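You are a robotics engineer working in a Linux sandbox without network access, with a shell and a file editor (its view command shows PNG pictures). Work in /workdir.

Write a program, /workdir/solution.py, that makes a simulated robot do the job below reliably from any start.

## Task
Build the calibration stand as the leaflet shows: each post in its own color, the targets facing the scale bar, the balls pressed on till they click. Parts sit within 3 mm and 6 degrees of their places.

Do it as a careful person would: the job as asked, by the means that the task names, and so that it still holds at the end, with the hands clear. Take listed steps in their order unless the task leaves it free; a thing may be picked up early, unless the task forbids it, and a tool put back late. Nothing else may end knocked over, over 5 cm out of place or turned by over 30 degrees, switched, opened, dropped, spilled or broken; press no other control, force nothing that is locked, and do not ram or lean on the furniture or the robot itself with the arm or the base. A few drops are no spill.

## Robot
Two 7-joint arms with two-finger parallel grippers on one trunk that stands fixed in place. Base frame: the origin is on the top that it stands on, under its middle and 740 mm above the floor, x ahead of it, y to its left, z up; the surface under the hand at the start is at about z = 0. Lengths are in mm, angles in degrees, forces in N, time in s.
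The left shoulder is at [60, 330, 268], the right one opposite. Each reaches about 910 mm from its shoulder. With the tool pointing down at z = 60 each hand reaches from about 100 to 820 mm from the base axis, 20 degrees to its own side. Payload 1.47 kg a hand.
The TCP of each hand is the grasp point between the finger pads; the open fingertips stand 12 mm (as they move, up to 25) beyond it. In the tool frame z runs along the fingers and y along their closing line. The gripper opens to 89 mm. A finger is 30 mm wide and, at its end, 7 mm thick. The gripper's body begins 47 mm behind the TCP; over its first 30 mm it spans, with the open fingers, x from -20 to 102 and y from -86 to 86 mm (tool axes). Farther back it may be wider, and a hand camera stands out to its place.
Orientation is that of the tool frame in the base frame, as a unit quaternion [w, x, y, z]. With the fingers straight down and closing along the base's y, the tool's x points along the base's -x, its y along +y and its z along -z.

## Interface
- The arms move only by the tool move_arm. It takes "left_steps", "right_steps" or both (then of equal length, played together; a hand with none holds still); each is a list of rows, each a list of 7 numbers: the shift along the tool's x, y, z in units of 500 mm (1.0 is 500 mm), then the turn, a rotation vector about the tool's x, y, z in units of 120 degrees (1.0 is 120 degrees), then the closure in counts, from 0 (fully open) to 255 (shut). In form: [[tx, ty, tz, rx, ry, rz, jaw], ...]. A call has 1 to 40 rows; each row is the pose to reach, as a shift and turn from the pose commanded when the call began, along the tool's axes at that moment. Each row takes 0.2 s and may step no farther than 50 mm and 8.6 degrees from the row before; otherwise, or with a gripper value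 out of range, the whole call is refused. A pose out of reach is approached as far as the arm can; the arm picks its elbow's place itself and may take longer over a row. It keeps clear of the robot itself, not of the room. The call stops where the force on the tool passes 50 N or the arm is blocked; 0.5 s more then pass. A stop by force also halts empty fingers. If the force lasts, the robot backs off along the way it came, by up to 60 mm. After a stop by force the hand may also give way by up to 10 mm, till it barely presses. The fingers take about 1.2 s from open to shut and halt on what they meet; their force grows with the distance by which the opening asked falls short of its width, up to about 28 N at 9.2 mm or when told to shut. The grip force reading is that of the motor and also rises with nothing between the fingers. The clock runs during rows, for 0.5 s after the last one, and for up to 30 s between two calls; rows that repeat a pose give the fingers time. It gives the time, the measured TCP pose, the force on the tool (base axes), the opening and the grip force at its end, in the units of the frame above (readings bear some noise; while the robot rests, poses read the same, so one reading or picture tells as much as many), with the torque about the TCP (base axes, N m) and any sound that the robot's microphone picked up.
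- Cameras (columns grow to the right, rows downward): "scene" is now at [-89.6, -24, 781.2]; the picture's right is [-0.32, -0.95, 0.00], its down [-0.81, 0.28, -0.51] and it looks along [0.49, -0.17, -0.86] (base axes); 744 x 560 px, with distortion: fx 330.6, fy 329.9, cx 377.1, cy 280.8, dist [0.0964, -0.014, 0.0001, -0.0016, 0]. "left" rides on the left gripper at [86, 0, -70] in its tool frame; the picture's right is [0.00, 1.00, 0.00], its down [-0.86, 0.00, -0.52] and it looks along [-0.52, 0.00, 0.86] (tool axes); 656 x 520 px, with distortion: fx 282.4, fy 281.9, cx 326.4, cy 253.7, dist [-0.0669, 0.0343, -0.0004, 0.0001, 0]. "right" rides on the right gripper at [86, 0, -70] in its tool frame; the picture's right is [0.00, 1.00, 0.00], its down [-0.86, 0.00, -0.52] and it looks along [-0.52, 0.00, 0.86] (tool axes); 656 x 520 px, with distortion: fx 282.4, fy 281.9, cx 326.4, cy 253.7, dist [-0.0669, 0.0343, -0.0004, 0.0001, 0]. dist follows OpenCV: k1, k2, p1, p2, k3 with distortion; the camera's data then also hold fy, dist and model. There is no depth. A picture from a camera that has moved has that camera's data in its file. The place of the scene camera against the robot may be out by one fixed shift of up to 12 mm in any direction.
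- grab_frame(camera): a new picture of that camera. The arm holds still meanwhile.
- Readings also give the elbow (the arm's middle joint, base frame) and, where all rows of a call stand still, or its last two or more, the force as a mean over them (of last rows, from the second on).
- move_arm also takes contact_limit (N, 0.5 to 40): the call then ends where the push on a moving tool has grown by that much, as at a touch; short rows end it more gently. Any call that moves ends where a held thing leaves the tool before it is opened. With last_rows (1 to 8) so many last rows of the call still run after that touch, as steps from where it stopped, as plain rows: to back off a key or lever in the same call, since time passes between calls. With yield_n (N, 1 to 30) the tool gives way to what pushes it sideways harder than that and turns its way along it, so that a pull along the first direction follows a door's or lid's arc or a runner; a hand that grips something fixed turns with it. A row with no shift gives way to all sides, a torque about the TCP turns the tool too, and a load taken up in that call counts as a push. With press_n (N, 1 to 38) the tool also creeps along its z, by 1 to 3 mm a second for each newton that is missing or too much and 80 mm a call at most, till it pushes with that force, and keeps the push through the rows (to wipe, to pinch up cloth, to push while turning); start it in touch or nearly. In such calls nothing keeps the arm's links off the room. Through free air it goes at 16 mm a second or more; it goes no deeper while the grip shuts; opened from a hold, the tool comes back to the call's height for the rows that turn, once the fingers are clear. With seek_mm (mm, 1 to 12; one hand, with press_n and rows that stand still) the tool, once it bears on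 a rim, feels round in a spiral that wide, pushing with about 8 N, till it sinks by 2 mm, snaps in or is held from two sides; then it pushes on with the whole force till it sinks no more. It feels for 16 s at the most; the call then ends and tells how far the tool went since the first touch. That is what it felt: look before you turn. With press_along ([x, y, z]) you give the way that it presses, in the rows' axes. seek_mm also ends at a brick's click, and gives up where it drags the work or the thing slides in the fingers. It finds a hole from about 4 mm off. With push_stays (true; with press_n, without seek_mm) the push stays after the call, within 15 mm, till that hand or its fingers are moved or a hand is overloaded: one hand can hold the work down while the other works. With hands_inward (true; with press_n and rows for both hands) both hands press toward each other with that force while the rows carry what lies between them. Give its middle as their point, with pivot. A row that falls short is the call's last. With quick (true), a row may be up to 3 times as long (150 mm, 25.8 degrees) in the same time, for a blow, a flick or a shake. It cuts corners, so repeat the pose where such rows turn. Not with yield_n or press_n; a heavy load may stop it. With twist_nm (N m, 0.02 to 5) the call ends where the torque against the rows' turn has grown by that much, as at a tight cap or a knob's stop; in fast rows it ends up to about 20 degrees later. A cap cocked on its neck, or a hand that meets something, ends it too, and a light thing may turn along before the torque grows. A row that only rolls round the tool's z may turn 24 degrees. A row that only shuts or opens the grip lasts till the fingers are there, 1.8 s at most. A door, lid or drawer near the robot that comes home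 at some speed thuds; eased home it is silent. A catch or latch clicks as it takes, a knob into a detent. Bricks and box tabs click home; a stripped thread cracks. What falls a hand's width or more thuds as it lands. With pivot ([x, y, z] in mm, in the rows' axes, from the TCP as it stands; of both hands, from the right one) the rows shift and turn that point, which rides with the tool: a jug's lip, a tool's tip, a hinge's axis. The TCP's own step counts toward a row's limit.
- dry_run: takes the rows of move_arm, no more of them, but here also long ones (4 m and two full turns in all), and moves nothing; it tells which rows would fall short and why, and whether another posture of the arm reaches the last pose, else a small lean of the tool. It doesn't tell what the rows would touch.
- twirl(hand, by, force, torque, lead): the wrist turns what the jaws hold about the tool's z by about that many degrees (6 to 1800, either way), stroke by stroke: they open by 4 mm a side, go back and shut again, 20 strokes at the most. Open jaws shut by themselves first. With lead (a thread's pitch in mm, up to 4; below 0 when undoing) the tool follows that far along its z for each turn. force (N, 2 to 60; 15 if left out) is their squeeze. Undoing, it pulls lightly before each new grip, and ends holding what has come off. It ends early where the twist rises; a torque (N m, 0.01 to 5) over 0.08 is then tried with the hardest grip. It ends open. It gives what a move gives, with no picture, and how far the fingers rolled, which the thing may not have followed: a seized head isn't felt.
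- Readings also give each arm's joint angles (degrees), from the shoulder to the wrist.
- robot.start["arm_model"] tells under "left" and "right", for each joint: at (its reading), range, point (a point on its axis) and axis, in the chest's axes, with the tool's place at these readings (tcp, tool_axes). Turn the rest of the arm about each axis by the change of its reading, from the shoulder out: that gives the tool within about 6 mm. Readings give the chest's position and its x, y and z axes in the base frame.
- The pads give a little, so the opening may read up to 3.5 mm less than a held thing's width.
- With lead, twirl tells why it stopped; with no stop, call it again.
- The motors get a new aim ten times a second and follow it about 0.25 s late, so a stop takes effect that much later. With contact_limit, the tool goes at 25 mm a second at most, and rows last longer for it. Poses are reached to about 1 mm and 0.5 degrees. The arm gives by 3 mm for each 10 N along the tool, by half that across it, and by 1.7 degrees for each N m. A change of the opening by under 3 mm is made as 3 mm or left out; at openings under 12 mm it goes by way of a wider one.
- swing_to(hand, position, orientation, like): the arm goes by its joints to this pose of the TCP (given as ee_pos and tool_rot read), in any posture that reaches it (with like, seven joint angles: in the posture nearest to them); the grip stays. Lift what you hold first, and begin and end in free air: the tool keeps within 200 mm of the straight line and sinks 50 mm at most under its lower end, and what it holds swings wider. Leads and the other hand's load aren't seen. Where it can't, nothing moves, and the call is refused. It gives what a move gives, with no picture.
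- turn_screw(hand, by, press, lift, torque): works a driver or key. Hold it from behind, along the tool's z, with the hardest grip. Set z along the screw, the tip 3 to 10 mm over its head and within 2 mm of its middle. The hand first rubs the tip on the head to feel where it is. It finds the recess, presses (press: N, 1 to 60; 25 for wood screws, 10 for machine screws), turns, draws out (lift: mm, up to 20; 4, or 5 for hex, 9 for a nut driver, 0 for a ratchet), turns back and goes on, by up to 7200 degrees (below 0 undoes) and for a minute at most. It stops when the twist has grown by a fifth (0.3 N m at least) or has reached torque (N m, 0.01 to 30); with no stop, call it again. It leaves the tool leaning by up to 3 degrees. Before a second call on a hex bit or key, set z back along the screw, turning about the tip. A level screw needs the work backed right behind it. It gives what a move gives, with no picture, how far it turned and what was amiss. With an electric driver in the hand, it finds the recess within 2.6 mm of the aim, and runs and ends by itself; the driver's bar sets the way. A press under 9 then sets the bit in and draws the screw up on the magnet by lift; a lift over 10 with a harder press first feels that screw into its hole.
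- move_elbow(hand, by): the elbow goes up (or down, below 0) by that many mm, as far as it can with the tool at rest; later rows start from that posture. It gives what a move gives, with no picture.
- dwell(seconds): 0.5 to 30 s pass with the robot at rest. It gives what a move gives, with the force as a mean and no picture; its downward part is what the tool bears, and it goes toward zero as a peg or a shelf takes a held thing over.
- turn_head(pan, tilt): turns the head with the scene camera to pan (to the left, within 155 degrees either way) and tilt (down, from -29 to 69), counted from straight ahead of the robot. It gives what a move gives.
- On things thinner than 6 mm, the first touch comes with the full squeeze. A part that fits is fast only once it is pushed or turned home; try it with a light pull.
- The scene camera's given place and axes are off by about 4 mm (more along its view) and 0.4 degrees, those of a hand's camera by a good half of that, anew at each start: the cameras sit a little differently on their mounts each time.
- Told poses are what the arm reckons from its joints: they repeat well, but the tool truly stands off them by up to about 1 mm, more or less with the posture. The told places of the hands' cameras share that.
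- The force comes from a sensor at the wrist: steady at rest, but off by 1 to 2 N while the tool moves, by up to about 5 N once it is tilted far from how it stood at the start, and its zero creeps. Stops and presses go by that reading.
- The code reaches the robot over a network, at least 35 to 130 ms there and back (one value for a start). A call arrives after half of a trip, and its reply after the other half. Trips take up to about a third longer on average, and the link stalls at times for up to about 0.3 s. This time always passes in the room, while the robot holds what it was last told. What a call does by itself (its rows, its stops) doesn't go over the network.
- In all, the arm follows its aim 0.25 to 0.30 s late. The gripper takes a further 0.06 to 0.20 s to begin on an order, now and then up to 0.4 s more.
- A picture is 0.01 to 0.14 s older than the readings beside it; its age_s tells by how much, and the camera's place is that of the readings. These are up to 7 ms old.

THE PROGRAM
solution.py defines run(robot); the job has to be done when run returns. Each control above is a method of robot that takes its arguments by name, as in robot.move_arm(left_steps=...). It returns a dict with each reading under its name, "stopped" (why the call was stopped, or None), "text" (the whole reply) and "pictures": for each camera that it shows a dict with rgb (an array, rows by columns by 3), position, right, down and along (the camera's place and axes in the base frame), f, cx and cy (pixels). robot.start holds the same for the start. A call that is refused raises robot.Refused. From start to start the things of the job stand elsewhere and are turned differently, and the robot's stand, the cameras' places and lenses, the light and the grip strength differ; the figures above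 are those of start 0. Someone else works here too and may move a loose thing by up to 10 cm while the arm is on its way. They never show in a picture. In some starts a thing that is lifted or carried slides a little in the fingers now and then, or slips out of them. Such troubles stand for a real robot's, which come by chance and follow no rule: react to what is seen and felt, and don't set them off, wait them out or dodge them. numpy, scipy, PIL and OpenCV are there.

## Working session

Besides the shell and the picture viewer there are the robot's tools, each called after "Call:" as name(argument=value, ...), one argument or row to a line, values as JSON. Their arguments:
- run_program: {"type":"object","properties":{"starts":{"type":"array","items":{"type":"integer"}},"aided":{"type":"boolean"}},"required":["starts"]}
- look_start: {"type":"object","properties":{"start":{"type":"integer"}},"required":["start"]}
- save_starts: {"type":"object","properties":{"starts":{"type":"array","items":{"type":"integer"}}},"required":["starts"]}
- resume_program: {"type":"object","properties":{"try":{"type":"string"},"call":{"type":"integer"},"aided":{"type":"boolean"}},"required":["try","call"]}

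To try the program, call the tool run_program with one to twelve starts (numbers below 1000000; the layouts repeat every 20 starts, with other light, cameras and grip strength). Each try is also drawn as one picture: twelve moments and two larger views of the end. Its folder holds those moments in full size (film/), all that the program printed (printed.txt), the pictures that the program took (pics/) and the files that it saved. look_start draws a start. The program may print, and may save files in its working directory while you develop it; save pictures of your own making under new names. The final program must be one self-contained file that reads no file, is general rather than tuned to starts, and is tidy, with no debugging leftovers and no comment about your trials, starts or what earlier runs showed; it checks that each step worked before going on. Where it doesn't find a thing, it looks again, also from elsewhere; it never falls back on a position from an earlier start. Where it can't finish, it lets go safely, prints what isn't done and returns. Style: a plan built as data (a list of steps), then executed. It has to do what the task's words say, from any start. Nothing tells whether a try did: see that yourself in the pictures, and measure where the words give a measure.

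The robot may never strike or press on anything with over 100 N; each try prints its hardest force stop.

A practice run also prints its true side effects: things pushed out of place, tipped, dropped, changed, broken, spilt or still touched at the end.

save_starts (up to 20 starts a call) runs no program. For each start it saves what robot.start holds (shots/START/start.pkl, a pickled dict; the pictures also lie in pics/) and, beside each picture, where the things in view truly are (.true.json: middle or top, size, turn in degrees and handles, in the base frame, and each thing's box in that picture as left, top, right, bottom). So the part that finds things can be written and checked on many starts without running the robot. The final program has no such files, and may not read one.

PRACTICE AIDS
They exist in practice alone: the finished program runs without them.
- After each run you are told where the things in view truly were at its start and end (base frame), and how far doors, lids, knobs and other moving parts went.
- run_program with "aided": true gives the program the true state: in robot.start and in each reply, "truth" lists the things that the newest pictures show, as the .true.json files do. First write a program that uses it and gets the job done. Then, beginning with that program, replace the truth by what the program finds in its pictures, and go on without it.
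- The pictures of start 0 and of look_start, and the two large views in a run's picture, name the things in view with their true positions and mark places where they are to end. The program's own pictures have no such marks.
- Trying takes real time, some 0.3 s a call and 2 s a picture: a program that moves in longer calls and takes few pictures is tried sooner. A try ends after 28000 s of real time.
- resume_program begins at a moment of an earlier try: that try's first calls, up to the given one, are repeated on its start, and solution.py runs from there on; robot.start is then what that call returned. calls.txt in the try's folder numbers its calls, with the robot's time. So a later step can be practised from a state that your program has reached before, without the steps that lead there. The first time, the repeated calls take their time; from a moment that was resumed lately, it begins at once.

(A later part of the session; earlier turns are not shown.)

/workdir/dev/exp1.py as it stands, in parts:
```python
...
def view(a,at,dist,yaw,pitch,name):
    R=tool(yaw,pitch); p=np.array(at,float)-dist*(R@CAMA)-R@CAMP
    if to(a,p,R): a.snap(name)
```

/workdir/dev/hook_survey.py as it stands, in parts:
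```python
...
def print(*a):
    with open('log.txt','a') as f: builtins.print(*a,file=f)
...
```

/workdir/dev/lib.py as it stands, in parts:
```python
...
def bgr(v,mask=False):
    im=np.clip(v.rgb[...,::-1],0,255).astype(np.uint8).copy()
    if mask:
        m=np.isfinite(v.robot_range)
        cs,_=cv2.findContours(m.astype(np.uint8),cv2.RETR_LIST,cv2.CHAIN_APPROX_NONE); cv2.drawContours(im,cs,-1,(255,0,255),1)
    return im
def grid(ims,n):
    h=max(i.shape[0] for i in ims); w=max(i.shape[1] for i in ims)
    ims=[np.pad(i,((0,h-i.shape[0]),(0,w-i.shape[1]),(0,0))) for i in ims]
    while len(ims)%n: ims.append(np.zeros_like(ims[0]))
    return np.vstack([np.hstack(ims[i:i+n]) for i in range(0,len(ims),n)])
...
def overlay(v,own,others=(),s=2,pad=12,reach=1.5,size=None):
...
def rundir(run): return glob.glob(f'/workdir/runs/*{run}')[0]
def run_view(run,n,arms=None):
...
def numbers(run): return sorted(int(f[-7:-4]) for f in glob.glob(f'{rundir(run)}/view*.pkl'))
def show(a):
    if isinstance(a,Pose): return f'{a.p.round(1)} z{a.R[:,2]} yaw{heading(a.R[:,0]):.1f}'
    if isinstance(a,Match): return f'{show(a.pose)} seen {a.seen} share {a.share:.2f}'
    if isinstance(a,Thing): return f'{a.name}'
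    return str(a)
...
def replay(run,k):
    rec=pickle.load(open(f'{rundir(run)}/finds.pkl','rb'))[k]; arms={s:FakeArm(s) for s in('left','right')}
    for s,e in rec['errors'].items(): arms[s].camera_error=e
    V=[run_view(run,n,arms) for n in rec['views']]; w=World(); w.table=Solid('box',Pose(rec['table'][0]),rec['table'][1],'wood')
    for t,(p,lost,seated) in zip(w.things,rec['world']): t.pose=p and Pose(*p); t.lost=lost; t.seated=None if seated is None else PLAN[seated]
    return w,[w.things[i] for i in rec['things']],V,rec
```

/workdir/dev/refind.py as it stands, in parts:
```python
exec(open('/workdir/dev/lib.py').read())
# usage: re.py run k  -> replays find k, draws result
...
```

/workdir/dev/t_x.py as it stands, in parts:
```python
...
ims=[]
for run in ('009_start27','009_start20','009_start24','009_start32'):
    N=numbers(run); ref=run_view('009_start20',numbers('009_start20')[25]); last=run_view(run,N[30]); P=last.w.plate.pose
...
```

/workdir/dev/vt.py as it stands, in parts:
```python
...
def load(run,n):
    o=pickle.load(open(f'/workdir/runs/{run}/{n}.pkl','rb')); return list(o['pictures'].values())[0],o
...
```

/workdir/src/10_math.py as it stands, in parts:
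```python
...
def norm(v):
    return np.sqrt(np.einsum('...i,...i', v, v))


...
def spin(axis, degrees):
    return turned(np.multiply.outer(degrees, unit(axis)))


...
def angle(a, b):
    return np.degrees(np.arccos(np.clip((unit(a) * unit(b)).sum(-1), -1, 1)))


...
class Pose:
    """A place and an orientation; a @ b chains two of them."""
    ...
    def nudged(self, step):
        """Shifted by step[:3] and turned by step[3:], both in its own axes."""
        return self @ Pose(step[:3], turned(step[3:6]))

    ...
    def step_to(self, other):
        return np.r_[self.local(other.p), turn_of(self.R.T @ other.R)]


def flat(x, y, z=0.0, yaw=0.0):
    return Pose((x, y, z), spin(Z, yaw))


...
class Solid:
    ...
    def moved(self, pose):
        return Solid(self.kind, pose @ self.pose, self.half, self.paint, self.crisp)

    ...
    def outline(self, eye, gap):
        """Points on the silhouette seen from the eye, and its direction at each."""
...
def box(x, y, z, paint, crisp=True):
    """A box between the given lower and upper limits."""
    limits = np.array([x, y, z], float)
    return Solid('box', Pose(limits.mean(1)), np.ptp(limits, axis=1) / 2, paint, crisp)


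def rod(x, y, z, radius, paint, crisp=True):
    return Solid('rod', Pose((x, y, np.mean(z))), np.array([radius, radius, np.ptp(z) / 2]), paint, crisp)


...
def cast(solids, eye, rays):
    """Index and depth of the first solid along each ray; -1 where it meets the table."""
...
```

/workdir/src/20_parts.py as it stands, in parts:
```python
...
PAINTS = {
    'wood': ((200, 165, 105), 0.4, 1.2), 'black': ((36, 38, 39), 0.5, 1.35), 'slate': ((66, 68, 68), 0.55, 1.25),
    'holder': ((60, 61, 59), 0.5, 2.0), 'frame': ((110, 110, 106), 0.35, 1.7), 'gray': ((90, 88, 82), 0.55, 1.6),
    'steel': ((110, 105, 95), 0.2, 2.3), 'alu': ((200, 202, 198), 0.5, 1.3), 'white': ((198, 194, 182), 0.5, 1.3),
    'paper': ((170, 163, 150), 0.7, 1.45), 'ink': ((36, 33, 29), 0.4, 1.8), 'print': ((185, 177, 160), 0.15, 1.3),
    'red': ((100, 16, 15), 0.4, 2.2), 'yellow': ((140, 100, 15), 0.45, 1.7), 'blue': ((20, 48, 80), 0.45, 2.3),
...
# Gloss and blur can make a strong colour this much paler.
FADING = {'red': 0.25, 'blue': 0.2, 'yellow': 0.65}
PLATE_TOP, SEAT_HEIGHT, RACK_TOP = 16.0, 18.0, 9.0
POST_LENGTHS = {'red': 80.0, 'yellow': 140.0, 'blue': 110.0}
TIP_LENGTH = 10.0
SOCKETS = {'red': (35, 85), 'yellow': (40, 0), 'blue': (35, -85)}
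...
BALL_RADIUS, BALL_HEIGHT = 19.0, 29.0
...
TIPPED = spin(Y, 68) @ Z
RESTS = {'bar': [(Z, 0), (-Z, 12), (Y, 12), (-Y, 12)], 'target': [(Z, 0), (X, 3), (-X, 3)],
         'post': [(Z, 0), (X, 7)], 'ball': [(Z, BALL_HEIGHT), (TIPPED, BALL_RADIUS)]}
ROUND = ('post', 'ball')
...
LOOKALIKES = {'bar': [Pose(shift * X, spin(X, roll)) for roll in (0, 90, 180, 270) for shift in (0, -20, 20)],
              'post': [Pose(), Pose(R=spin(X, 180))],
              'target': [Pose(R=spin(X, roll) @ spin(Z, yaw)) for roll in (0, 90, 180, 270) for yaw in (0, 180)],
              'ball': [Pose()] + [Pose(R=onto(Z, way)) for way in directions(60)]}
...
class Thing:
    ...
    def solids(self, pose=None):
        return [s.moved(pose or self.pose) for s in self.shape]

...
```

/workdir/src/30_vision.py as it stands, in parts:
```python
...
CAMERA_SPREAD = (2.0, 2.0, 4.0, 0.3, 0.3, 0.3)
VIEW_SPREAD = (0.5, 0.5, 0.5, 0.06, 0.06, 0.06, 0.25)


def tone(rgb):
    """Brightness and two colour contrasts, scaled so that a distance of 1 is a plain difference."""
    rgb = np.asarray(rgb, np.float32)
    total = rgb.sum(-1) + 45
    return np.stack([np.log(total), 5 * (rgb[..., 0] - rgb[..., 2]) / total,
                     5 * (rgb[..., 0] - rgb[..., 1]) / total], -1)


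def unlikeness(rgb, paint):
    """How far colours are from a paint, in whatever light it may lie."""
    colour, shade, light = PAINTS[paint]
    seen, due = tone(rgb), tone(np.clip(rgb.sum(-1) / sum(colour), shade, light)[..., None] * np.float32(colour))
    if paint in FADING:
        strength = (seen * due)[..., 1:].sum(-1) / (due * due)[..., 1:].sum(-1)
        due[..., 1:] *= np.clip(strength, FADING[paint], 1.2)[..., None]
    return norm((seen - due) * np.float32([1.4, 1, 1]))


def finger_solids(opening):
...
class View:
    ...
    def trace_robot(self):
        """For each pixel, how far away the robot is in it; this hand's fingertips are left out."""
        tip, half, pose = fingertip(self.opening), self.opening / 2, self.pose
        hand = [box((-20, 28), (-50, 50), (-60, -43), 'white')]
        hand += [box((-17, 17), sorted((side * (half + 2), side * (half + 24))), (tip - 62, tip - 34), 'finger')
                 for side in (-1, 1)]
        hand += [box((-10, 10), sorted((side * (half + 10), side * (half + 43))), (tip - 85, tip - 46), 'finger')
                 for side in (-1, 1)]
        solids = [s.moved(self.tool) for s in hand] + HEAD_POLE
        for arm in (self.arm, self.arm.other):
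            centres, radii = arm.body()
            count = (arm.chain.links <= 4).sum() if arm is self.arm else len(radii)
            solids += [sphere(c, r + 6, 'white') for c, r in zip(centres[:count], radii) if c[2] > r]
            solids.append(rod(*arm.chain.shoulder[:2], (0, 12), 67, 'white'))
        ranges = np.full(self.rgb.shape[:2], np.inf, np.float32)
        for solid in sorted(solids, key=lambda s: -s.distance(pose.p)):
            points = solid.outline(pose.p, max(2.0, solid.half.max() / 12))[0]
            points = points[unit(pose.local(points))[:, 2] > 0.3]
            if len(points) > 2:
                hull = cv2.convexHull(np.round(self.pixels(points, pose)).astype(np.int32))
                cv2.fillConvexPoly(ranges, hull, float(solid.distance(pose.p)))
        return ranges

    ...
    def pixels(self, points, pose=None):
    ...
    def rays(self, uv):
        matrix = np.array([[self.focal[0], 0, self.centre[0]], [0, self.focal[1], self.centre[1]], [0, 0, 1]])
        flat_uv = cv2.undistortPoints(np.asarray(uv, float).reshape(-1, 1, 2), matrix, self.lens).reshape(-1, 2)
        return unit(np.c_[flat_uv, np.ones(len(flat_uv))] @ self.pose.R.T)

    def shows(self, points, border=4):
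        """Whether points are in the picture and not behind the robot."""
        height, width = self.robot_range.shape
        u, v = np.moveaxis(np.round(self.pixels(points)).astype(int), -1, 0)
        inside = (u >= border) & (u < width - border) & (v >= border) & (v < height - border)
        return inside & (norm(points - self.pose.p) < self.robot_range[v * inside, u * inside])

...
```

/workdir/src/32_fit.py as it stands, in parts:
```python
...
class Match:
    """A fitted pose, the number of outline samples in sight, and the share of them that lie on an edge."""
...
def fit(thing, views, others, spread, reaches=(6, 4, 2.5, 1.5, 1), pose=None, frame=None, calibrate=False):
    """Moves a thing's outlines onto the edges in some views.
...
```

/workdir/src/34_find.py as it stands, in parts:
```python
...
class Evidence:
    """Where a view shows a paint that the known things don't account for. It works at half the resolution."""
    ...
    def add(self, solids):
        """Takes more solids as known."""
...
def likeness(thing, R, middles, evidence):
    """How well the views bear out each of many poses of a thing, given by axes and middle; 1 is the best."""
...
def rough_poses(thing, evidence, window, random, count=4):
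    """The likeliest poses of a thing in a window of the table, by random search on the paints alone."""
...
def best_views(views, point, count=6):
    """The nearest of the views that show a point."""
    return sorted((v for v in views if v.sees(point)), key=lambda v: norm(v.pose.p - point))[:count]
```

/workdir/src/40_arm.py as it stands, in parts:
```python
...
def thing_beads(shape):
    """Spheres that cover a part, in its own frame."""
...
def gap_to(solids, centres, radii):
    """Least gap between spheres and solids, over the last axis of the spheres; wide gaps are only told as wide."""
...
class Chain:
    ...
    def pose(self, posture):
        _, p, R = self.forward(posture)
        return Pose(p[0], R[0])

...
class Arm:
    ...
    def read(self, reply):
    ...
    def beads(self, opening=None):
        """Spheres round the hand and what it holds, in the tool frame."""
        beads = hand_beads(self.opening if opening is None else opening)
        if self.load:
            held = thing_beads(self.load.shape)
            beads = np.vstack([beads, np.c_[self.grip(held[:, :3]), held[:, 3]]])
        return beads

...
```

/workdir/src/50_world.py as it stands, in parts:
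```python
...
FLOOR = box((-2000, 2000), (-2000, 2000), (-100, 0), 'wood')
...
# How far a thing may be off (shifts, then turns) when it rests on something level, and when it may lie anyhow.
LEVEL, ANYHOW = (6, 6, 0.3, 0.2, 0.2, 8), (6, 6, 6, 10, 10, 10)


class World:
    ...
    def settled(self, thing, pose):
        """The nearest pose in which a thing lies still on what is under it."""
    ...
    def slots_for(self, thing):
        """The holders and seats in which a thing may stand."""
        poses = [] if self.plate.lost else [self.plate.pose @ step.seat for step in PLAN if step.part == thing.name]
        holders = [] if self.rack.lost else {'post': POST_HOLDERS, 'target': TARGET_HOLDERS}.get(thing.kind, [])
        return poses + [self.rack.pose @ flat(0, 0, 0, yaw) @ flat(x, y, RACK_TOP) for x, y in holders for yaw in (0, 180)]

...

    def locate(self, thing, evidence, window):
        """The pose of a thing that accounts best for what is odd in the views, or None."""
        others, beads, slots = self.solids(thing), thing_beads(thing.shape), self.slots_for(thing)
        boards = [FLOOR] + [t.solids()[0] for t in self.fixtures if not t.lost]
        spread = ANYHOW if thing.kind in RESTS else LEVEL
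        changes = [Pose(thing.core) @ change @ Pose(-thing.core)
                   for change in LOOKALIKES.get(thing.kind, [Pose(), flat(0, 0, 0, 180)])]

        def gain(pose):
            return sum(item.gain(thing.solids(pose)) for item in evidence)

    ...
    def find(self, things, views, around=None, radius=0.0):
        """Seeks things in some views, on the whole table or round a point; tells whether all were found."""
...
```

View /workdir/v/a.png

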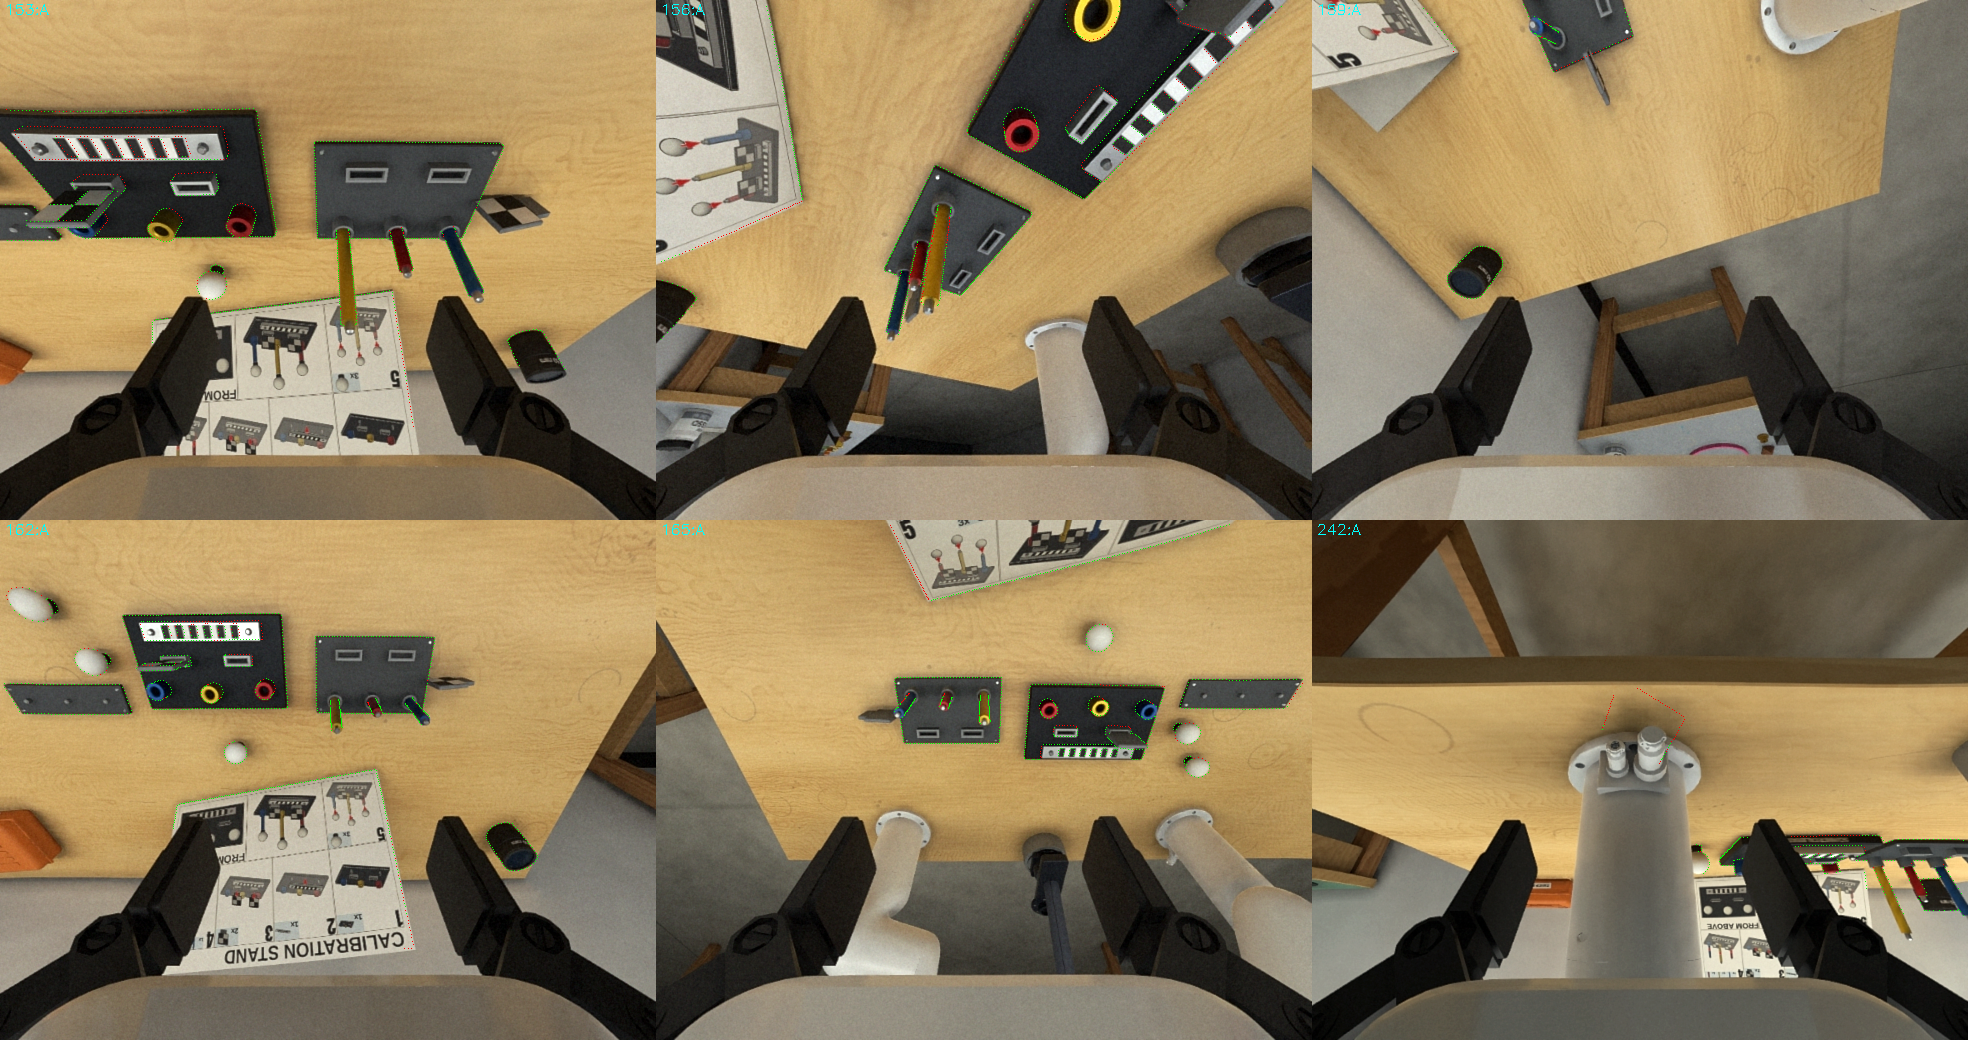

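```bash
cd /workdir && export OMP_NUM_THREADS=1 && cat > /tmp/t.py <<'E'
exec(open('/workdir/dev/lib.py').read())
w,things,V,rec=replay('010_start25',12)
t=things[0]; t.lost=True
ev=[Evidence(v,w.solids(),w.table) for v in V]
c=np.array([348,335,25.])
window=c[:2,None]+np.array([-40,40])
RESTS['target']+= [(Y,24.6),(-Y,24.6),(-Z,67.8)]
for k in range(3):
  for p in rough_poses(t,ev,window,w.random):
    print(show(p),p(t.core),likeness(t,p.R[None],p(t.core)[None],ev),sum(e.gain(t.solids(p)) for e in ev))
  print()
VERBOSE=True
w.find([t],V,c,40); print(show(t.pose))
w.find([t],V); print(show(t.pose))
ims=[]
for e in ev[:5]:
    ims.append(np.hstack([cv2.cvtColor((e.oddness*300*(e.reach>0)).astype(np.uint8),cv2.COLOR_GRAY2BGR)]))
cv2.imwrite('v/a.png',grid(ims,5))
E
python3 /tmp/t.py
```

```text
[352.1 284.8  15.1] z[-0.11  0.75  0.65] yaw1.5 [347.45 317.2   43.01] [0.36] [-91.35 945.96]
[353.5 294.7 -39. ] z[-0.    0.2   0.98] yaw161.8 [353.38 303.13   3.16] [0.21] [-68.93 333.4 ]
[358.8 331.9 -17.6] z[-0.2  -0.02  0.98] yaw-6.4 [350.04 331.09  24.5 ] [0.2] [-182.69  657.78]

[342.2 353.8  35. ] z[ 0.2  -0.97 -0.14] yaw10.8 [350.86 312.19  28.73] [0.33] [-47.33 901.96]
[351.1 294.5 -39. ] z[0.04 0.18 0.98] yaw159.0 [352.64 302.47   3.23] [0.21] [-79.68 336.43]
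[357.9 340.6 -14.6] z[-0.2  -0.09  0.98] yaw-2.6 [349.26 336.71  27.33] [0.2] [-257.29  719.86]

[346.  359.9  41.6] z[ 0.08 -0.99 -0.13] yaw4.0 [349.55 317.45  36.07] [0.35] [-40.72 994.93]
[348.9 299.2  43.4] z[ 0.03  0.9  -0.44] yaw1.1 [350.   337.85  24.69] [0.25] [-213.13  889.13]
[358.5 299.  -31.3] z[-0.09  0.19  0.98] yaw165.7 [354.82 307.29  10.72] [0.18] [-94.53 412.92]

[349.5 125.4 185.9] z[-0.05 -0.04  1.  ] yaw0.6
  candidate target [ -61.9 -358.3    3. ] z[ 0.94  0.35 -0.  ] yaw87.6 seen 0 share 0.00 -10 -0.29 level/free [-3.  3.]
  candidate target [ 25.3 326.5  24.6] z[-0.98 -0.19 -0.  ] yaw-79.3 seen 13 share 0.00 -20 -0.56 level/free [-6.  0.]
[349.5 125.4 185.9] z[-0.05 -0.04  1.  ] yaw0.6
```

```bash
cd /workdir && export OMP_NUM_THREADS=1 && cat > /tmp/t.py <<'E'
exec(open('/workdir/dev/lib.py').read())
w,things,V,rec=replay('010_start25',12)
t=things[0]; t.lost=True
ev=[Evidence(v,w.solids(),w.table) for v in V]
views=best_views(V,np.array([348,325,25.]),5)
best=None
for r in range(0,360,15):
  R=spin(X,r); p=Pose(np.array([348,325,28.])-R@t.core,R)
  m=fit(t,views,w.solids(t),ANYHOW,pose=p)
  g=sum(e.gain(t.solids(m.pose)) for e in ev)
  if m.share>.5: print(r,show(m),g,likeness(t,m.pose.R[None],m.pose(t.core)[None],ev))
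  if best is None or m.share>best.share: best=m
print([e.gain(t.solids(best.pose)) for e in ev])
cv2.imwrite('v/a.png',grid([overlay(v,t.solids(best.pose),w.solids(t),size=380,pad=10) for v in views],5))
E
python3 /tmp/t.py
```

```text
0 [348.  334.1 -13.3] z[ 0.   -0.13  0.99] yaw-0.5 seen 317 share 0.61 [-237.08  851.71] [0.13]
15 [348.3 340.8 -13.1] z[ 0.01 -0.36  0.93] yaw1.3 seen 304 share 0.57 [-224.75  827.36] [-0.01]
30 [349.6 344.3 -10. ] z[-0.03 -0.43  0.9 ] yaw0.4 seen 294 share 0.52 [-220.75  827.66] [-0.03]
45 [348.7 354.2  -1.4] z[-0.   -0.66  0.75] yaw1.7 seen 304 share 0.59 [-198.94  872.55] [0.02]
60 [348.1 363.5  16.4] z[ 0.01 -0.97  0.25] yaw0.6 seen 369 share 0.66 [-19.7  904.19] [0.19]
75 [347.3 363.6  17.6] z[ 0.03 -0.97  0.23] yaw1.8 seen 374 share 0.64 [-10.72 918.32] [0.22]
90 [349.1 367.4  24.4] z[-0.01 -1.    0.05] yaw-0.6 seen 347 share 0.54 [-156.59  903.64] [0.17]
105 [347.7 365.3  42.7] z[ 0.03 -0.93 -0.37] yaw1.6 seen 354 share 0.51 [-237.75  982.09] [0.17]
180 [346.6 319.4  72.3] z[ 0.04  0.23 -0.97] yaw0.6 seen 318 share 0.56 [-382.07 1033.24] [0.05]
195 [346.9 308.7  66.7] z[ 0.03  0.38 -0.92] yaw0.1 seen 306 share 0.59 [-267.47  958.53] [0.08]
210 [348.3 304.9  62.4] z[ 0.02  0.53 -0.85] yaw1.3 seen 340 share 0.59 [-175.25  911.72] [0.05]
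225 [350.1 295.7  53.1] z[-0.02  0.78 -0.63] yaw2.9 seen 310 share 0.65 [-97.2 910.6] [0.08]
240 [349.5 290.8  41.6] z[-0.02  0.92 -0.39] yaw1.2 seen 318 share 0.62 [-116.31  929.36] [0.2]
255 [350.2 291.5  34.4] z[-0.04  0.97 -0.23] yaw2.0 seen 330 share 0.65 [-167.92  940.28] [0.13]
270 [349.7 286.9  21. ] z[-0.02  0.99  0.17] yaw1.4 seen 354 share 0.62 [-80.32 918.56] [0.17]
285 [349.4 285.6   9.6] z[-0.02  0.92  0.39] yaw0.6 seen 340 share 0.57 [-41.52 803.6 ] [0.11]
300 [349.7 287.7   8.2] z[-0.03  0.88  0.48] yaw0.5 seen 338 share 0.54 [-52.93 817.71] [0.14]
315 [351.2 297.9  -3. ] z[-0.06  0.66  0.75] yaw1.2 seen 279 share 0.58 [-59.3  785.25] [0.14]
330 [349.5 312.5 -14.6] z[-0.01  0.24  0.97] yaw1.3 seen 312 share 0.64 [-146.22  826.59] [0.05]
345 [349.2 316.4 -15.7] z[-0.    0.24  0.97] yaw1.1 seen 319 share 0.60 [-139.72  791.85] [0.01]
[array([-59.92, 331.85], dtype=float32), array([-9.49, 69.87], dtype=float32), array([41.02, 97.96], dtype=float32), array([  7.65, 101.95], dtype=float32), array([-8.21, 71.88], dtype=float32), array([ 3.34, 68.66], dtype=float32), array([0., 0.], dtype=float32), array([-16.53, 112.65], dtype=float32), array([22.44, 49.37], dtype=float32), array([0., 0.], dtype=float32)]
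```

View /workdir/v/a.png

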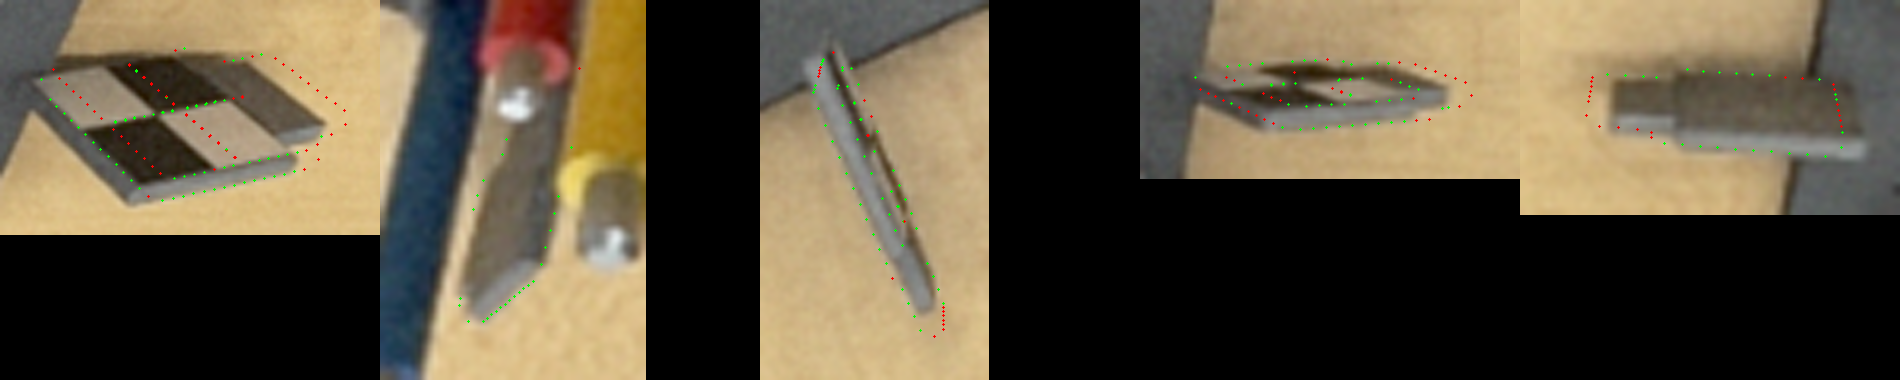

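```bash
cd /workdir && export OMP_NUM_THREADS=1 && cat > /tmp/t.py <<'E'
exec(open('/workdir/dev/lib.py').read())
w,things,V,rec=replay('010_start25',12)
t=things[0]; t.lost=True
ev=[Evidence(v,w.solids(),w.table) for v in V]
views=best_views(V,np.array([348,325,25.]),5)
R=spin(X,75); p=Pose((348,356,18),R)
m=fit(t,views,w.solids(t),ANYHOW,pose=p); m=fit(t,views,w.solids(t),ANYHOW,pose=m.pose)
print(show(m),sum(e.gain(t.solids(m.pose)) for e in ev),likeness(t,m.pose.R[None],m.pose(t.core)[None],ev))
from collections import defaultdict
def stats(v,w,things,acc):
    uv=np.mgrid[0:656:2,0:520:2].reshape(2,-1).T; rays=v.rays(uv); S=[s for t in w.things if not t.lost for s in t.solids()]; own=[t.kind for t in w.things if not t.lost for s in t.shape]
    idx,d=cast(S+[s.moved(v.tool) for s in v.fingers],v.pose.p,rays); I=idx.reshape(328,260)
    inner=(cv2.erode((I+1).astype(np.uint8),np.ones((3,3)))==cv2.dilate((I+1).astype(np.uint8),np.ones((3,3)))).ravel()&(d<v.robot_range[uv[:,1],uv[:,0]])
    for i in np.unique(idx[inner]):
        if 0<=i<len(S) and own[i] in things: acc[own[i],S[i].paint].append(v.rgb[uv[:,1],uv[:,0]][inner&(idx==i)])
def report(acc):
  for k,c in sorted(acc.items()):
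    c=np.vstack(c); T=tone(c); print(k,len(c),'bright',np.percentile(c.sum(1)/sum(PAINTS[k[1]][0]),[3,50,97]),'rb',np.percentile(T[:,1],[5,50,95]),'rg',np.percentile(T[:,2],[5,50,95]),'due',tone(PAINTS[k[1]][0])[1:])
t.pose,t.lost=m.pose,False; acc=defaultdict(list)
for v in views: stats(v,w,['target'],acc)
report(acc); print('wood',tone(PAINTS['wood'][0]),tone(np.array(PAINTS['wood'][0])*.5))
acc=defaultdict(list)
for r in ['010_start21','010_start22','010_start26','009_start24']:
    for n in numbers(r)[16:45:2]:
        v=run_view(r,n); stats(v,v.w,['target','ball','bar','plate','rack','post'],acc)
report(acc)
E
python3 /tmp/t.py
```

```text
[348.1 357.4  18.1] z[ 0.03 -0.97  0.24] yaw1.4 seen 379 share 0.95 [226.96 843.08] [0.28]
('target', 'gray') 688 bright [0.57 0.71 1.47] rb [-0.09  0.15  0.54] rg [-0.06  0.03  0.22] due [0.13 0.03]
('target', 'ink') 175 bright [0.26 0.48 0.7 ] rb [0.23 0.48 0.84] rg [0.   0.22 0.42] due [0.24 0.1 ]
('target', 'paper') 177 bright [0.54 0.69 0.85] rb [0.16 0.33 0.59] rg [0.02 0.12 0.28] due [0.19 0.07]
wood [6.24 0.92 0.34] [5.63 0.85 0.31]
('ball', 'ink') 1328 bright [0.43 0.73 2.83] rb [0.   0.45 0.79] rg [-0.07  0.17  0.36] due [0.24 0.1 ]
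('ball', 'white') 36510 bright [0.57 1.02 1.24] rb [0.08 0.16 0.49] rg [-0.02  0.02  0.2 ] due [0.13 0.03]
('bar', 'alu') 50649 bright [0.21 0.98 1.32] rb [-0.03  0.05  0.73] rg [-0.05 -0.02  0.26] due [ 0.02 -0.02]
('bar', 'ink') 13455 bright [0.75 1.44 2.13] rb [-0.04  0.07  0.17] rg [-0.08  0.    0.09] due [0.24 0.1 ]
('plate', 'black') 292724 bright [0.5  0.95 1.31] rb [-0.21 -0.09  0.26] rg [-0.14 -0.04  0.13] due [-0.09 -0.06]
('plate', 'blue') 5991 bright [0.2  0.55 2.12] rb [-1.71 -1.27 -0.77] rg [-0.75 -0.58 -0.28] due [-1.55 -0.73]
('plate', 'frame') 10257 bright [0.3  0.58 1.69] rb [-0.05  0.04  0.16] rg [-0.08 -0.01  0.06] due [0.05 0.  ]
('plate', 'ink') 7472 bright [0.09 0.52 3.42] rb [-1.3   0.15  1.98] rg [-0.36  0.13  1.96] due [0.24 0.1 ]
('plate', 'red') 10736 bright [0.22 0.62 2.71] rb [1.33 1.98 2.5 ] rg [1.33 1.99 2.4 ] due [2.41 2.39]
('plate', 'steel') 1403 bright [0.16 0.98 2.4 ] rb [-0.05  0.07  0.56] rg [-0.06  0.    0.21] due [0.21 0.07]
('plate', 'yellow') 7250 bright [0.23 0.45 1.76] rb [1.28 1.65 2.07] rg [0.28 0.4  0.7 ] due [2.08 0.67]
('post', 'blue') 5179 bright [0.28 0.68 1.05] rb [-1.5  -0.95 -0.2 ] rg [-0.71 -0.52 -0.11] due [-1.55 -0.73]
('post', 'red') 4010 bright [0.43 0.73 1.27] rb [1.44 2.36 2.76] rg [1.34 2.24 2.57] due [2.41 2.39]
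('post', 'steel') 2332 bright [0.11 0.77 1.73] rb [0.   0.4  0.97] rg [-0.04  0.15  0.43] due [0.21 0.07]
('post', 'yellow') 15018 bright [0.19 0.81 1.13] rb [1.48 2.11 2.31] rg [0.42 0.74 0.85] due [2.08 0.67]
('rack', 'holder') 15736 bright [0.31 0.87 2.15] rb [-0.09  0.04  0.22] rg [-0.09  0.    0.09] due [ 0.02 -0.02]
('rack', 'slate') 118157 bright [0.53 0.91 1.1 ] rb [-0.11 -0.03  0.07] rg [-0.1  -0.05  0.03] due [-0.04 -0.04]
('target', 'gray') 16749 bright [0.3  0.64 1.36] rb [-0.04  0.12  0.33] rg [-0.06  0.03  0.15] due [0.13 0.03]
('target', 'ink') 15223 bright [0.31 0.51 0.69] rb [0.27 0.54 0.76] rg [0.07 0.24 0.39] due [0.24 0.1 ]
('target', 'paper') 15211 bright [0.51 0.76 0.92] rb [0.22 0.43 0.62] rg [0.07 0.17 0.26] due [0.19 0.07]
```

```bash
cd /workdir && export OMP_NUM_THREADS=1 OPENBLAS_NUM_THREADS=1 && cp -r src /tmp/src_010 && cat > dev/regress.py <<'E'
exec(open('/workdir/dev/lib.py').read())
# usage: regress.py [-kind] run...  replays all finds, prints differences from what was recorded
args=sys.argv[1:]; late='-late' in args; args=[a for a in args if a[0]!='-']
LAST={}
def note(*a):
    if a[0].strip()=='found': LAST[a[1]]=a[2:]
for run in args:
    recs=pickle.load(open(f'{rundir(run)}/finds.pkl','rb')); t0=time.time(); out=[]; shares=[]
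    for k,rec in enumerate(recs):
        if late and k<11: continue
        w,things,V,rec=replay(run,k); w.find(things,V,rec['around'],rec['radius'])
        was=[(t.name,Pose(*r)) for t,r in zip(things,rec['result']) if r]
        for t in things:
            c=[p for n,p in was if n==t.name]
            if t.lost:
                if len(c)>sum(1 for o in things if o.name==t.name and not o.lost): out.append(f'{k}:{t.name} LOST')
                continue
            m=LAST.get(t)
            if m and rec['radius']==40: shares.append(f'{t.name[:3]}{m[0].share:.2f}')
            if not c: out.append(f'{k}:{t.name} NEW {show(t.pose)} {m and m[0].share:.2f}'); continue
            p=min(c,key=lambda p:norm(p(t.core)-t.middle)); d=norm(p(t.core)-t.middle)
            a=angle(p.R[:,2],t.pose.R[:,2]) if t.kind not in('target',) else norm(p.step_to(t.pose)[3:])
            if d>2+3*(t.kind not in RESTS) or a>6: out.append(f'{k}:{t.name} d{d:.0f} a{a:.0f} {show(t.pose)} {m and m[0].share:.2f}')
    print(run,f'{time.time()-t0:.0f}s',*shares,flush=True)
    for o in out: print('    ',o,flush=True)
E
python3 - <<'E'
import re
p='/workdir/src/20_parts.py'; s=open(p).read()
s=s.replace("""'gray': ((90, 88, 82), 0.55, 1.6)""","""'gray': ((90, 88, 82), 0.4, 1.6)""")
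s=s.replace("""'paper': ((170, 163, 150), 0.7, 1.45), 'ink': ((36, 33, 29), 0.4, 1.8)""","""'paper': ((170, 163, 150), 0.55, 1.45), 'ink': ((36, 33, 29), 0.3, 1.8)""")
s=s.replace("""FADING = {'red': 0.25, 'blue': 0.2, 'yellow': 0.65}
""","""FADING = {'red': 0.25, 'blue': 0.2, 'yellow': 0.65}
# Upright faces in these paints take on some of the table's colour.
TINTED, TINT = ('gray', 'paper', 'ink', 'white', 'alu'), np.float32([0, 0.3, 0.12])
""")
s=s.replace("""RESTS = {'bar': [(Z, 0), (-Z, 12), (Y, 12), (-Y, 12)], 'target': [(Z, 0), (X, 3), (-X, 3)],
         'post': [(Z, 0), (X, 7)], 'ball': [(Z, BALL_HEIGHT), (TIPPED, BALL_RADIUS)]}""",
"""RESTS = {'bar': [(Z, 0), (-Z, 12), (Y, 12), (-Y, 12)], 'post': [(Z, 0), (X, 7)],
         'target': [(Z, 0), (X, 3), (-X, 3), (Y, 24.6), (-Y, 24.6), (-Z, 67.8)],
         'ball': [(Z, BALL_HEIGHT), (TIPPED, BALL_RADIUS)]}""")
open(p,'w').write(s)
p='/workdir/src/30_vision.py'; s=open(p).read()
s=s.replace("""        due[..., 1:] *= np.clip(strength, FADING[paint], 1.2)[..., None]
""","""        due[..., 1:] *= np.clip(strength, FADING[paint], 1.2)[..., None]
    if paint in TINTED:
        due += np.clip((seen - due) @ TINT / (TINT @ TINT), 0, 1)[..., None] * TINT
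""")
s=s.replace("""            solids.append(rod(*arm.chain.shoulder[:2], (0, 12), 67, 'white'))
""","""            foot = Pose(arm.chain.shoulder * [1, 1, 0])
            solids += [s.moved(foot) for s in ARM_FOOT]
""")
s=s.replace("""VIEW_SPREAD = (0.5, 0.5, 0.5, 0.06, 0.06, 0.06, 0.25)
""","""VIEW_SPREAD = (0.5, 0.5, 0.5, 0.06, 0.06, 0.06, 0.25)
ARM_FOOT = [rod(0, 0, (0, 12), 67, 'white'), box((-100, -30), (-36, 36), (5, 85), 'white')]
""")
open(p,'w').write(s)
E
cat > /tmp/t.py <<'E'
exec(open('/workdir/dev/lib.py').read())
ims=[]
F=[rod(0, 0, (0, 12), 67, 'white'), box((-100, -30), (-36, 36), (5, 85), 'white')]
for n in (242,245,249,253,165,168,182,342):
    v=run_view('010_start25',n); im=bgr(v)
    y=min((330,-330),key=lambda y:-1*v.shows(np.array([0,y,100.]),0)*1000+norm(v.pose.p-[60,y,0]))
    for s in F:
        P=s.moved(Pose((60,y,0))).outline(v.pose.p,2)[0]
        for u in v.pixels(P).round().astype(int): cv2.circle(im,tuple(map(int,u)),0,(0,0,255),-1)
    c=np.clip(v.pixels(np.array([20,y,40.])).astype(int),110,[546,410]); ims.append(im[c[1]-110:c[1]+110,c[0]-110:c[0]+110])
cv2.imwrite('v/a.png',grid(ims,8))
E
python3 /tmp/t.py
```

```text
(no output)
```

View /workdir/v/a.png

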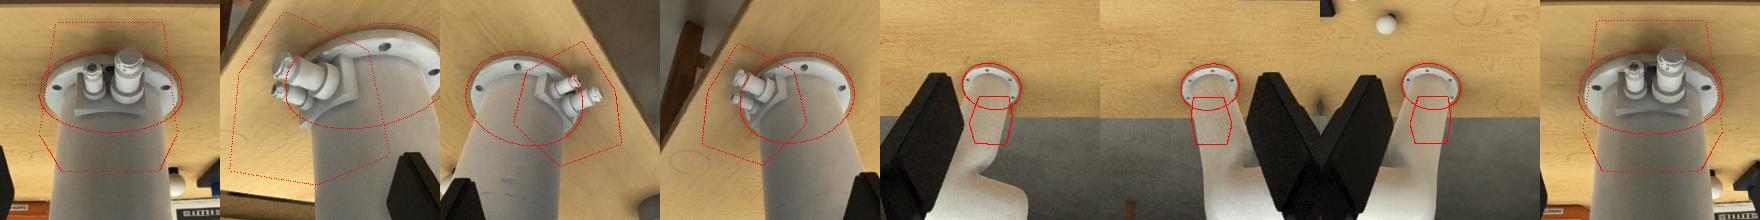

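```bash
cd /workdir && export OMP_NUM_THREADS=1 OPENBLAS_NUM_THREADS=1 && python3 - <<'E'
p='/workdir/src/30_vision.py'; s=open(p).read()
s=s.replace("box((-100, -30), (-36, 36), (5, 85), 'white')]","box((-92, -30), (-33, 33), (8, 70), 'white')]")
open(p,'w').write(s)
p='/workdir/src/50_world.py'; s=open(p).read()
i=s.index("    def locate(self, thing, evidence, window):")
s=s[:i]+'''    def window(self, around=None, radius=0.0):
        """Limits in x and y: round a point, or of the whole table."""
        if around is None:
            return self.table.pose.p[:2, None] + np.outer(self.table.half[:2], (-1, 1))
        return around[:2, None] + np.array([-radius, radius])

    def leads(self, thing, views, around=None, radius=0.0):
        """Points at which some views hint at a lost thing, the likeliest first."""
        hunt = Hunt(self, thing, [Evidence(view, self.solids(), self.table) for view in views])
        points = []
        for pose in hunt.guesses(self.window(around, radius), 12):
            if hunt.merit(pose) > 10 and all(norm(pose(thing.core) - point) > 45 for point in points):
                points.append(pose(thing.core))
        note('leads', thing, [view.number for view in views], *points)
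        return points[:3]

    def find(self, things, views, around=None, radius=0.0):
        """Seeks things in some views, on the whole table or round a point; tells whether all were found."""
        for thing in things:
            thing.lost = True
        evidence = [Evidence(view, self.solids(), self.table) for view in views]
        for thing in things:
            match = Hunt(self, thing, evidence).best_match(self.window(around, radius))
            if match:
                thing.pose, thing.lost = match.pose, False
                note('found', thing, match)
                for item in evidence:
                    item.add(thing.solids())
        return not any(thing.lost for thing in things)


class Hunt:
    """The search for the pose of a thing that accounts best for what is odd in some views."""

    def __init__(self, world, thing, evidence):
        self.world, self.thing, self.evidence = world, thing, evidence
        self.others, self.slots = world.solids(thing), world.slots_for(thing)
        self.beads, self.spread = thing_beads(thing.shape), ANYHOW if thing.kind in RESTS else LEVEL
        self.boards = [FLOOR] + [t.solids()[0] for t in world.fixtures if not t.lost]

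    def gain(self, pose):
        return sum(item.gain(self.thing.solids(pose)) for item in self.evidence)

    def merit(self, pose):
        """The votes for a pose; it counts for more in a holder, and for less where nothing would bear it."""
        centres, radii = pose(self.beads[:, :3]), self.beads[:, 3]
        borne = gap_to(self.boards, centres, radii) > -3 and gap_to(self.others + [FLOOR], centres, radii) < 4
        in_slot = any(norm(slot.p - pose.p) < 3 and angle(slot.R[:, 2], pose.R[:, 2]) < 1 for slot in self.slots)
        return self.gain(pose)[0] * (1.25 if in_slot else 1 if borne else 0.5)

    def worth(self, match):
        return self.merit(match.pose) * (0.3 + match.share)

    def refine(self, pose, spread):
        views = best_views([item.view for item in self.evidence], pose(self.thing.core))
        return fit(self.thing, views, self.others, spread, pose=pose) if views else Match(pose)

    def guesses(self, window, count):
        known = [pose for pose in self.slots + [self.thing.pose] if pose]
        poses = [pose for pose in known if (np.clip(pose.p[:2], *window.T) == pose.p[:2]).all()]
        poses += rough_poses(self.thing, self.evidence, window, self.world.random, count)
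        return sorted(poses, key=self.merit, reverse=True)[:count]

    def variants(self, pose):
        core, changes = self.thing.core, LOOKALIKES.get(self.thing.kind, [Pose(), flat(0, 0, 0, 180)])
        return sorted((pose @ Pose(core) @ change @ Pose(-core) for change in changes), key=self.merit, reverse=True)

    def examine(self, guess):
        """The best fit near a guess: as it might lie still, or, if that is plainly better, as it comes."""
        core = self.thing.core
        variants = self.variants(max(guess, self.refine(guess, self.spread).pose, key=self.merit))
        free = self.refine(variants[0], self.spread)
        near = [slot for slot in self.slots if norm(slot(core) - free.pose(core)) < 25]
        resting = [self.world.settled(self.thing, pose) for pose in variants + [free.pose]]
        level = self.refine(max(near + resting, key=self.merit), LEVEL)
        for _ in range(10 * (self.thing.kind in RESTS)):
            if max(free.share, level.share) > GOOD_SHARE or free.seen < 20:
                break
            jogs = self.world.random.normal(size=(12, 6)) * ANYHOW
            trial = max((free.pose @ Pose(core).nudged(jog) @ Pose(-core) for jog in jogs), key=self.merit)
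            free = max(free, self.refine(self.variants(trial)[0], ANYHOW), key=self.worth)
        note('  level/free', level, round(self.worth(level)), '|', free, round(self.worth(free)))
        return level if 1.12 * self.worth(level) + 20 > self.worth(free) else free

    def best_match(self, window):
        matches = []
        for guess in self.guesses(window, 4):
            if self.merit(guess) <= 0 or any(match.share > GOOD_SHARE for match in matches):
                break
            match = self.examine(guess)
            balance, total = self.gain(match.pose)
            note('  candidate', self.thing, match, round(balance), round(balance / (total + 1), 2))
            if match.share > 0.45 and match.seen > 20 and balance > 30 and match.share + balance / total > 0.85:
                matches.append(match)
        return max(matches, key=self.worth, default=None)
'''
s=s.replace("""LEVEL, ANYHOW = (6, 6, 0.3, 0.2, 0.2, 8), (6, 6, 6, 10, 10, 10)
""","""LEVEL, ANYHOW = (6, 6, 0.3, 0.2, 0.2, 8), (6, 6, 6, 10, 10, 10)
GOOD_SHARE = 0.75
""")
open(p,'w').write(s)
p='/workdir/dev/regress.py'; s=open(p).read()
s=s.replace("""    if a[0].strip()=='found': LAST[a[1]]=a[2:]""","""    if a[0]=='found': LAST[a[1]]=(a[2],CAND[id(a[2])])
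    if a[0].strip()=='candidate': CAND[id(a[2])]=a[4]""").replace("LAST={}","LAST={}; CAND={}").replace("{m[0].share:.2f}')\n            if not c","{m[0].share*100:.0f}/{m[1]*100:.0f}')\n            if not c")
open(p,'w').write(s)
E
(python3 dev/regress.py 010_start25 010_start21 010_start22 010_start23 009_start20 009_start24 > /tmp/r1.txt 2>&1 &  python3 dev/regress.py 010_start26 010_start27 010_start28 010_start29 009_start27 009_start32 > /tmp/r2.txt 2>&1; wait); cat /tmp/r1.txt /tmp/r2.txt
```

```text
010_start25 139s sca88/59 bal92/98 bal93/99 bal89/97 red88/69 yel98/85 blu93/70 tar82/64 tar92/90 tar72/52 tar58/68
     0:leaflet d9 a0 [567.2  25.4  -0. ] z[0. 0. 1.] yaw12.1 0.96
     0:case NEW [ 700.  -609.5   -0. ] z[0. 0. 1.] yaw-171.2 0.51
     11:target NEW [348.4 356.9  18.4] z[ 0.03 -0.97  0.24] yaw1.4 0.97
     12:target NEW [347.9 357.4  18.3] z[ 0.03 -0.97  0.24] yaw1.6 0.95
     13:target NEW [347.8 356.7  19.3] z[ 0.03 -0.97  0.24] yaw1.8 0.89
     14:target d742 a122 [349.1 356.8  18.2] z[ 0.05 -0.96  0.27] yaw4.9 0.79
     16:target NEW [ -27.1 -316.2   19.1] z[ 0.8  -0.46  0.39] yaw58.1 0.52
     17:target d735 a124 [348.1 357.2  17.4] z[ 0.02 -0.97  0.24] yaw1.4 0.93
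     18:target NEW [  17.3 -349.4    3.4] z[-0.56  0.65  0.52] yaw-32.0 0.72
     19:target NEW [347.6 359.8  24.6] z[ 0.06 -1.    0.  ] yaw3.2 0.79
     20:target d746 a113 [347.8 357.8  18.8] z[ 0.04 -0.97  0.23] yaw2.2 0.95
     21:target NEW [  14.9 -352.8   54.2] z[-0.52  0.66 -0.55] yaw-158.4 0.65
     22:target NEW [347.7 357.6  17.8] z[ 0.03 -0.97  0.24] yaw1.6 0.95
     23:target NEW [347.8 358.2  19.7] z[ 0.04 -0.98  0.21] yaw2.1 0.91
     24:target d746 a123 [347.  359.3  24.6] z[ 0.07 -1.    0.  ] yaw4.2 0.78
     26:target NEW [347.8 356.8  18.7] z[ 0.03 -0.97  0.23] yaw1.5 0.93
     27:target NEW [347.6 357.5  20. ] z[ 0.03 -0.97  0.22] yaw1.7 0.90
     28:target d744 a114 [347.5 357.4  20. ] z[ 0.04 -0.97  0.23] yaw2.1 0.95
     29:target NEW [  36.5 -314.6   54. ] z[-0.85 -0.25 -0.47] yaw-136.9 0.70
     30:target NEW [347.8 356.4  24.6] z[ 0.05 -1.    0.  ] yaw2.7 0.81
     31:target NEW [347.9 357.3  19.7] z[ 0.03 -0.97  0.23] yaw1.5 0.89
     32:target d745 a120 [346.4 359.6  24.6] z[ 0.07 -1.    0.  ] yaw4.2 0.78
     33:target LOST
     34:target LOST
     35:target d12 a35 [  34.8 -298.2   10.1] z[-0.79 -0.45  0.42] yaw97.6 0.58
010_start21 54s sca74/75 bal93/100 bal95/99 bal97/96 red92/69 yel94/82 blu91/71 tar86/77 tar93/94 sca86/43
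     1:scale bar d17 a0 [ 172.4 -331.8   11.9] z[-0. -0. -1.] yaw89.1 0.92
     2:scale bar NEW [ 167.9 -329.4   14.8] z[ 0.56 -0.01 -0.83] yaw89.0 0.74
     11:scale bar d8 a90 [ 172.3 -332.4   -0.1] z[-0.  0.  1.] yaw89.1 0.84
010_start22 54s sca85/65 bal91/87 bal93/99 bal93/95 red92/69 yel99/81 blu95/68 tar82/94 tar90/90
     0:case d5 a0 [ 652.5 -656.3   -0. ] z[-0. -0.  1.] yaw5.0 0.57
010_start23 63s sca86/64 bal99/99 bal93/93 bal96/77 red89/74 yel98/82 blu95/74 tar92/89 tar92/91
Traceback (most recent call last):
  File "/workdir/dev/regress.py", line 9, in <module>
    recs=pickle.load(open(f'{rundir(run)}/finds.pkl','rb')); t0=time.time(); out=[]; shares=[]
                     ~~~~^^^^^^^^^^^^^^^^^^^^^^^^^^^^^^^^^
FileNotFoundError: [Errno 2] No such file or directory: '/workdir/runs/009_start20/finds.pkl'
010_start26 52s sca81/60 bal98/97 bal89/99 bal96/100 red74/61 yel91/78 blu85/69 tar83/86 tar80/78
     0:leaflet d54 a1 [737.9  -2.3  -0. ] z[ 0.   -0.01  1.  ] yaw-171.1 0.59
     0:case LOST
     10:target d0 a179 [310.2 295.7   8.9] z[-0. -0.  1.] yaw178.4 0.80
010_start27 55s sca77/69 bal87/99 bal90/97 bal92/94 red80/67 yel91/79 blu82/60 tar83/90 tar85/93
     0:case NEW [ 704.2 -456.3   -0. ] z[-0. -0.  1.] yaw-175.3 0.57
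010_start28 51s sca95/62 bal96/100 bal97/96 bal99/84 red96/75 yel99/90 blu96/70 tar88/85 tar90/92 sca81/64 tar96/92
     0:lens d10 a0 [686.6 621.5  -0.1] z[-0.  0.  1.] yaw-179.6 0.84
010_start29 51s sca96/59 bal91/97 bal94/91 bal91/98 red88/74 yel90/84 blu84/63 tar81/93 tar87/96 blu96/90
Traceback (most recent call last):
  File "/workdir/dev/regress.py", line 9, in <module>
    recs=pickle.load(open(f'{rundir(run)}/finds.pkl','rb')); t0=time.time(); out=[]; shares=[]
                     ~~~~^^^^^^^^^^^^^^^^^^^^^^^^^^^^^^^^^
FileNotFoundError: [Errno 2] No such file or directory: '/workdir/runs/009_start27/finds.pkl'
```

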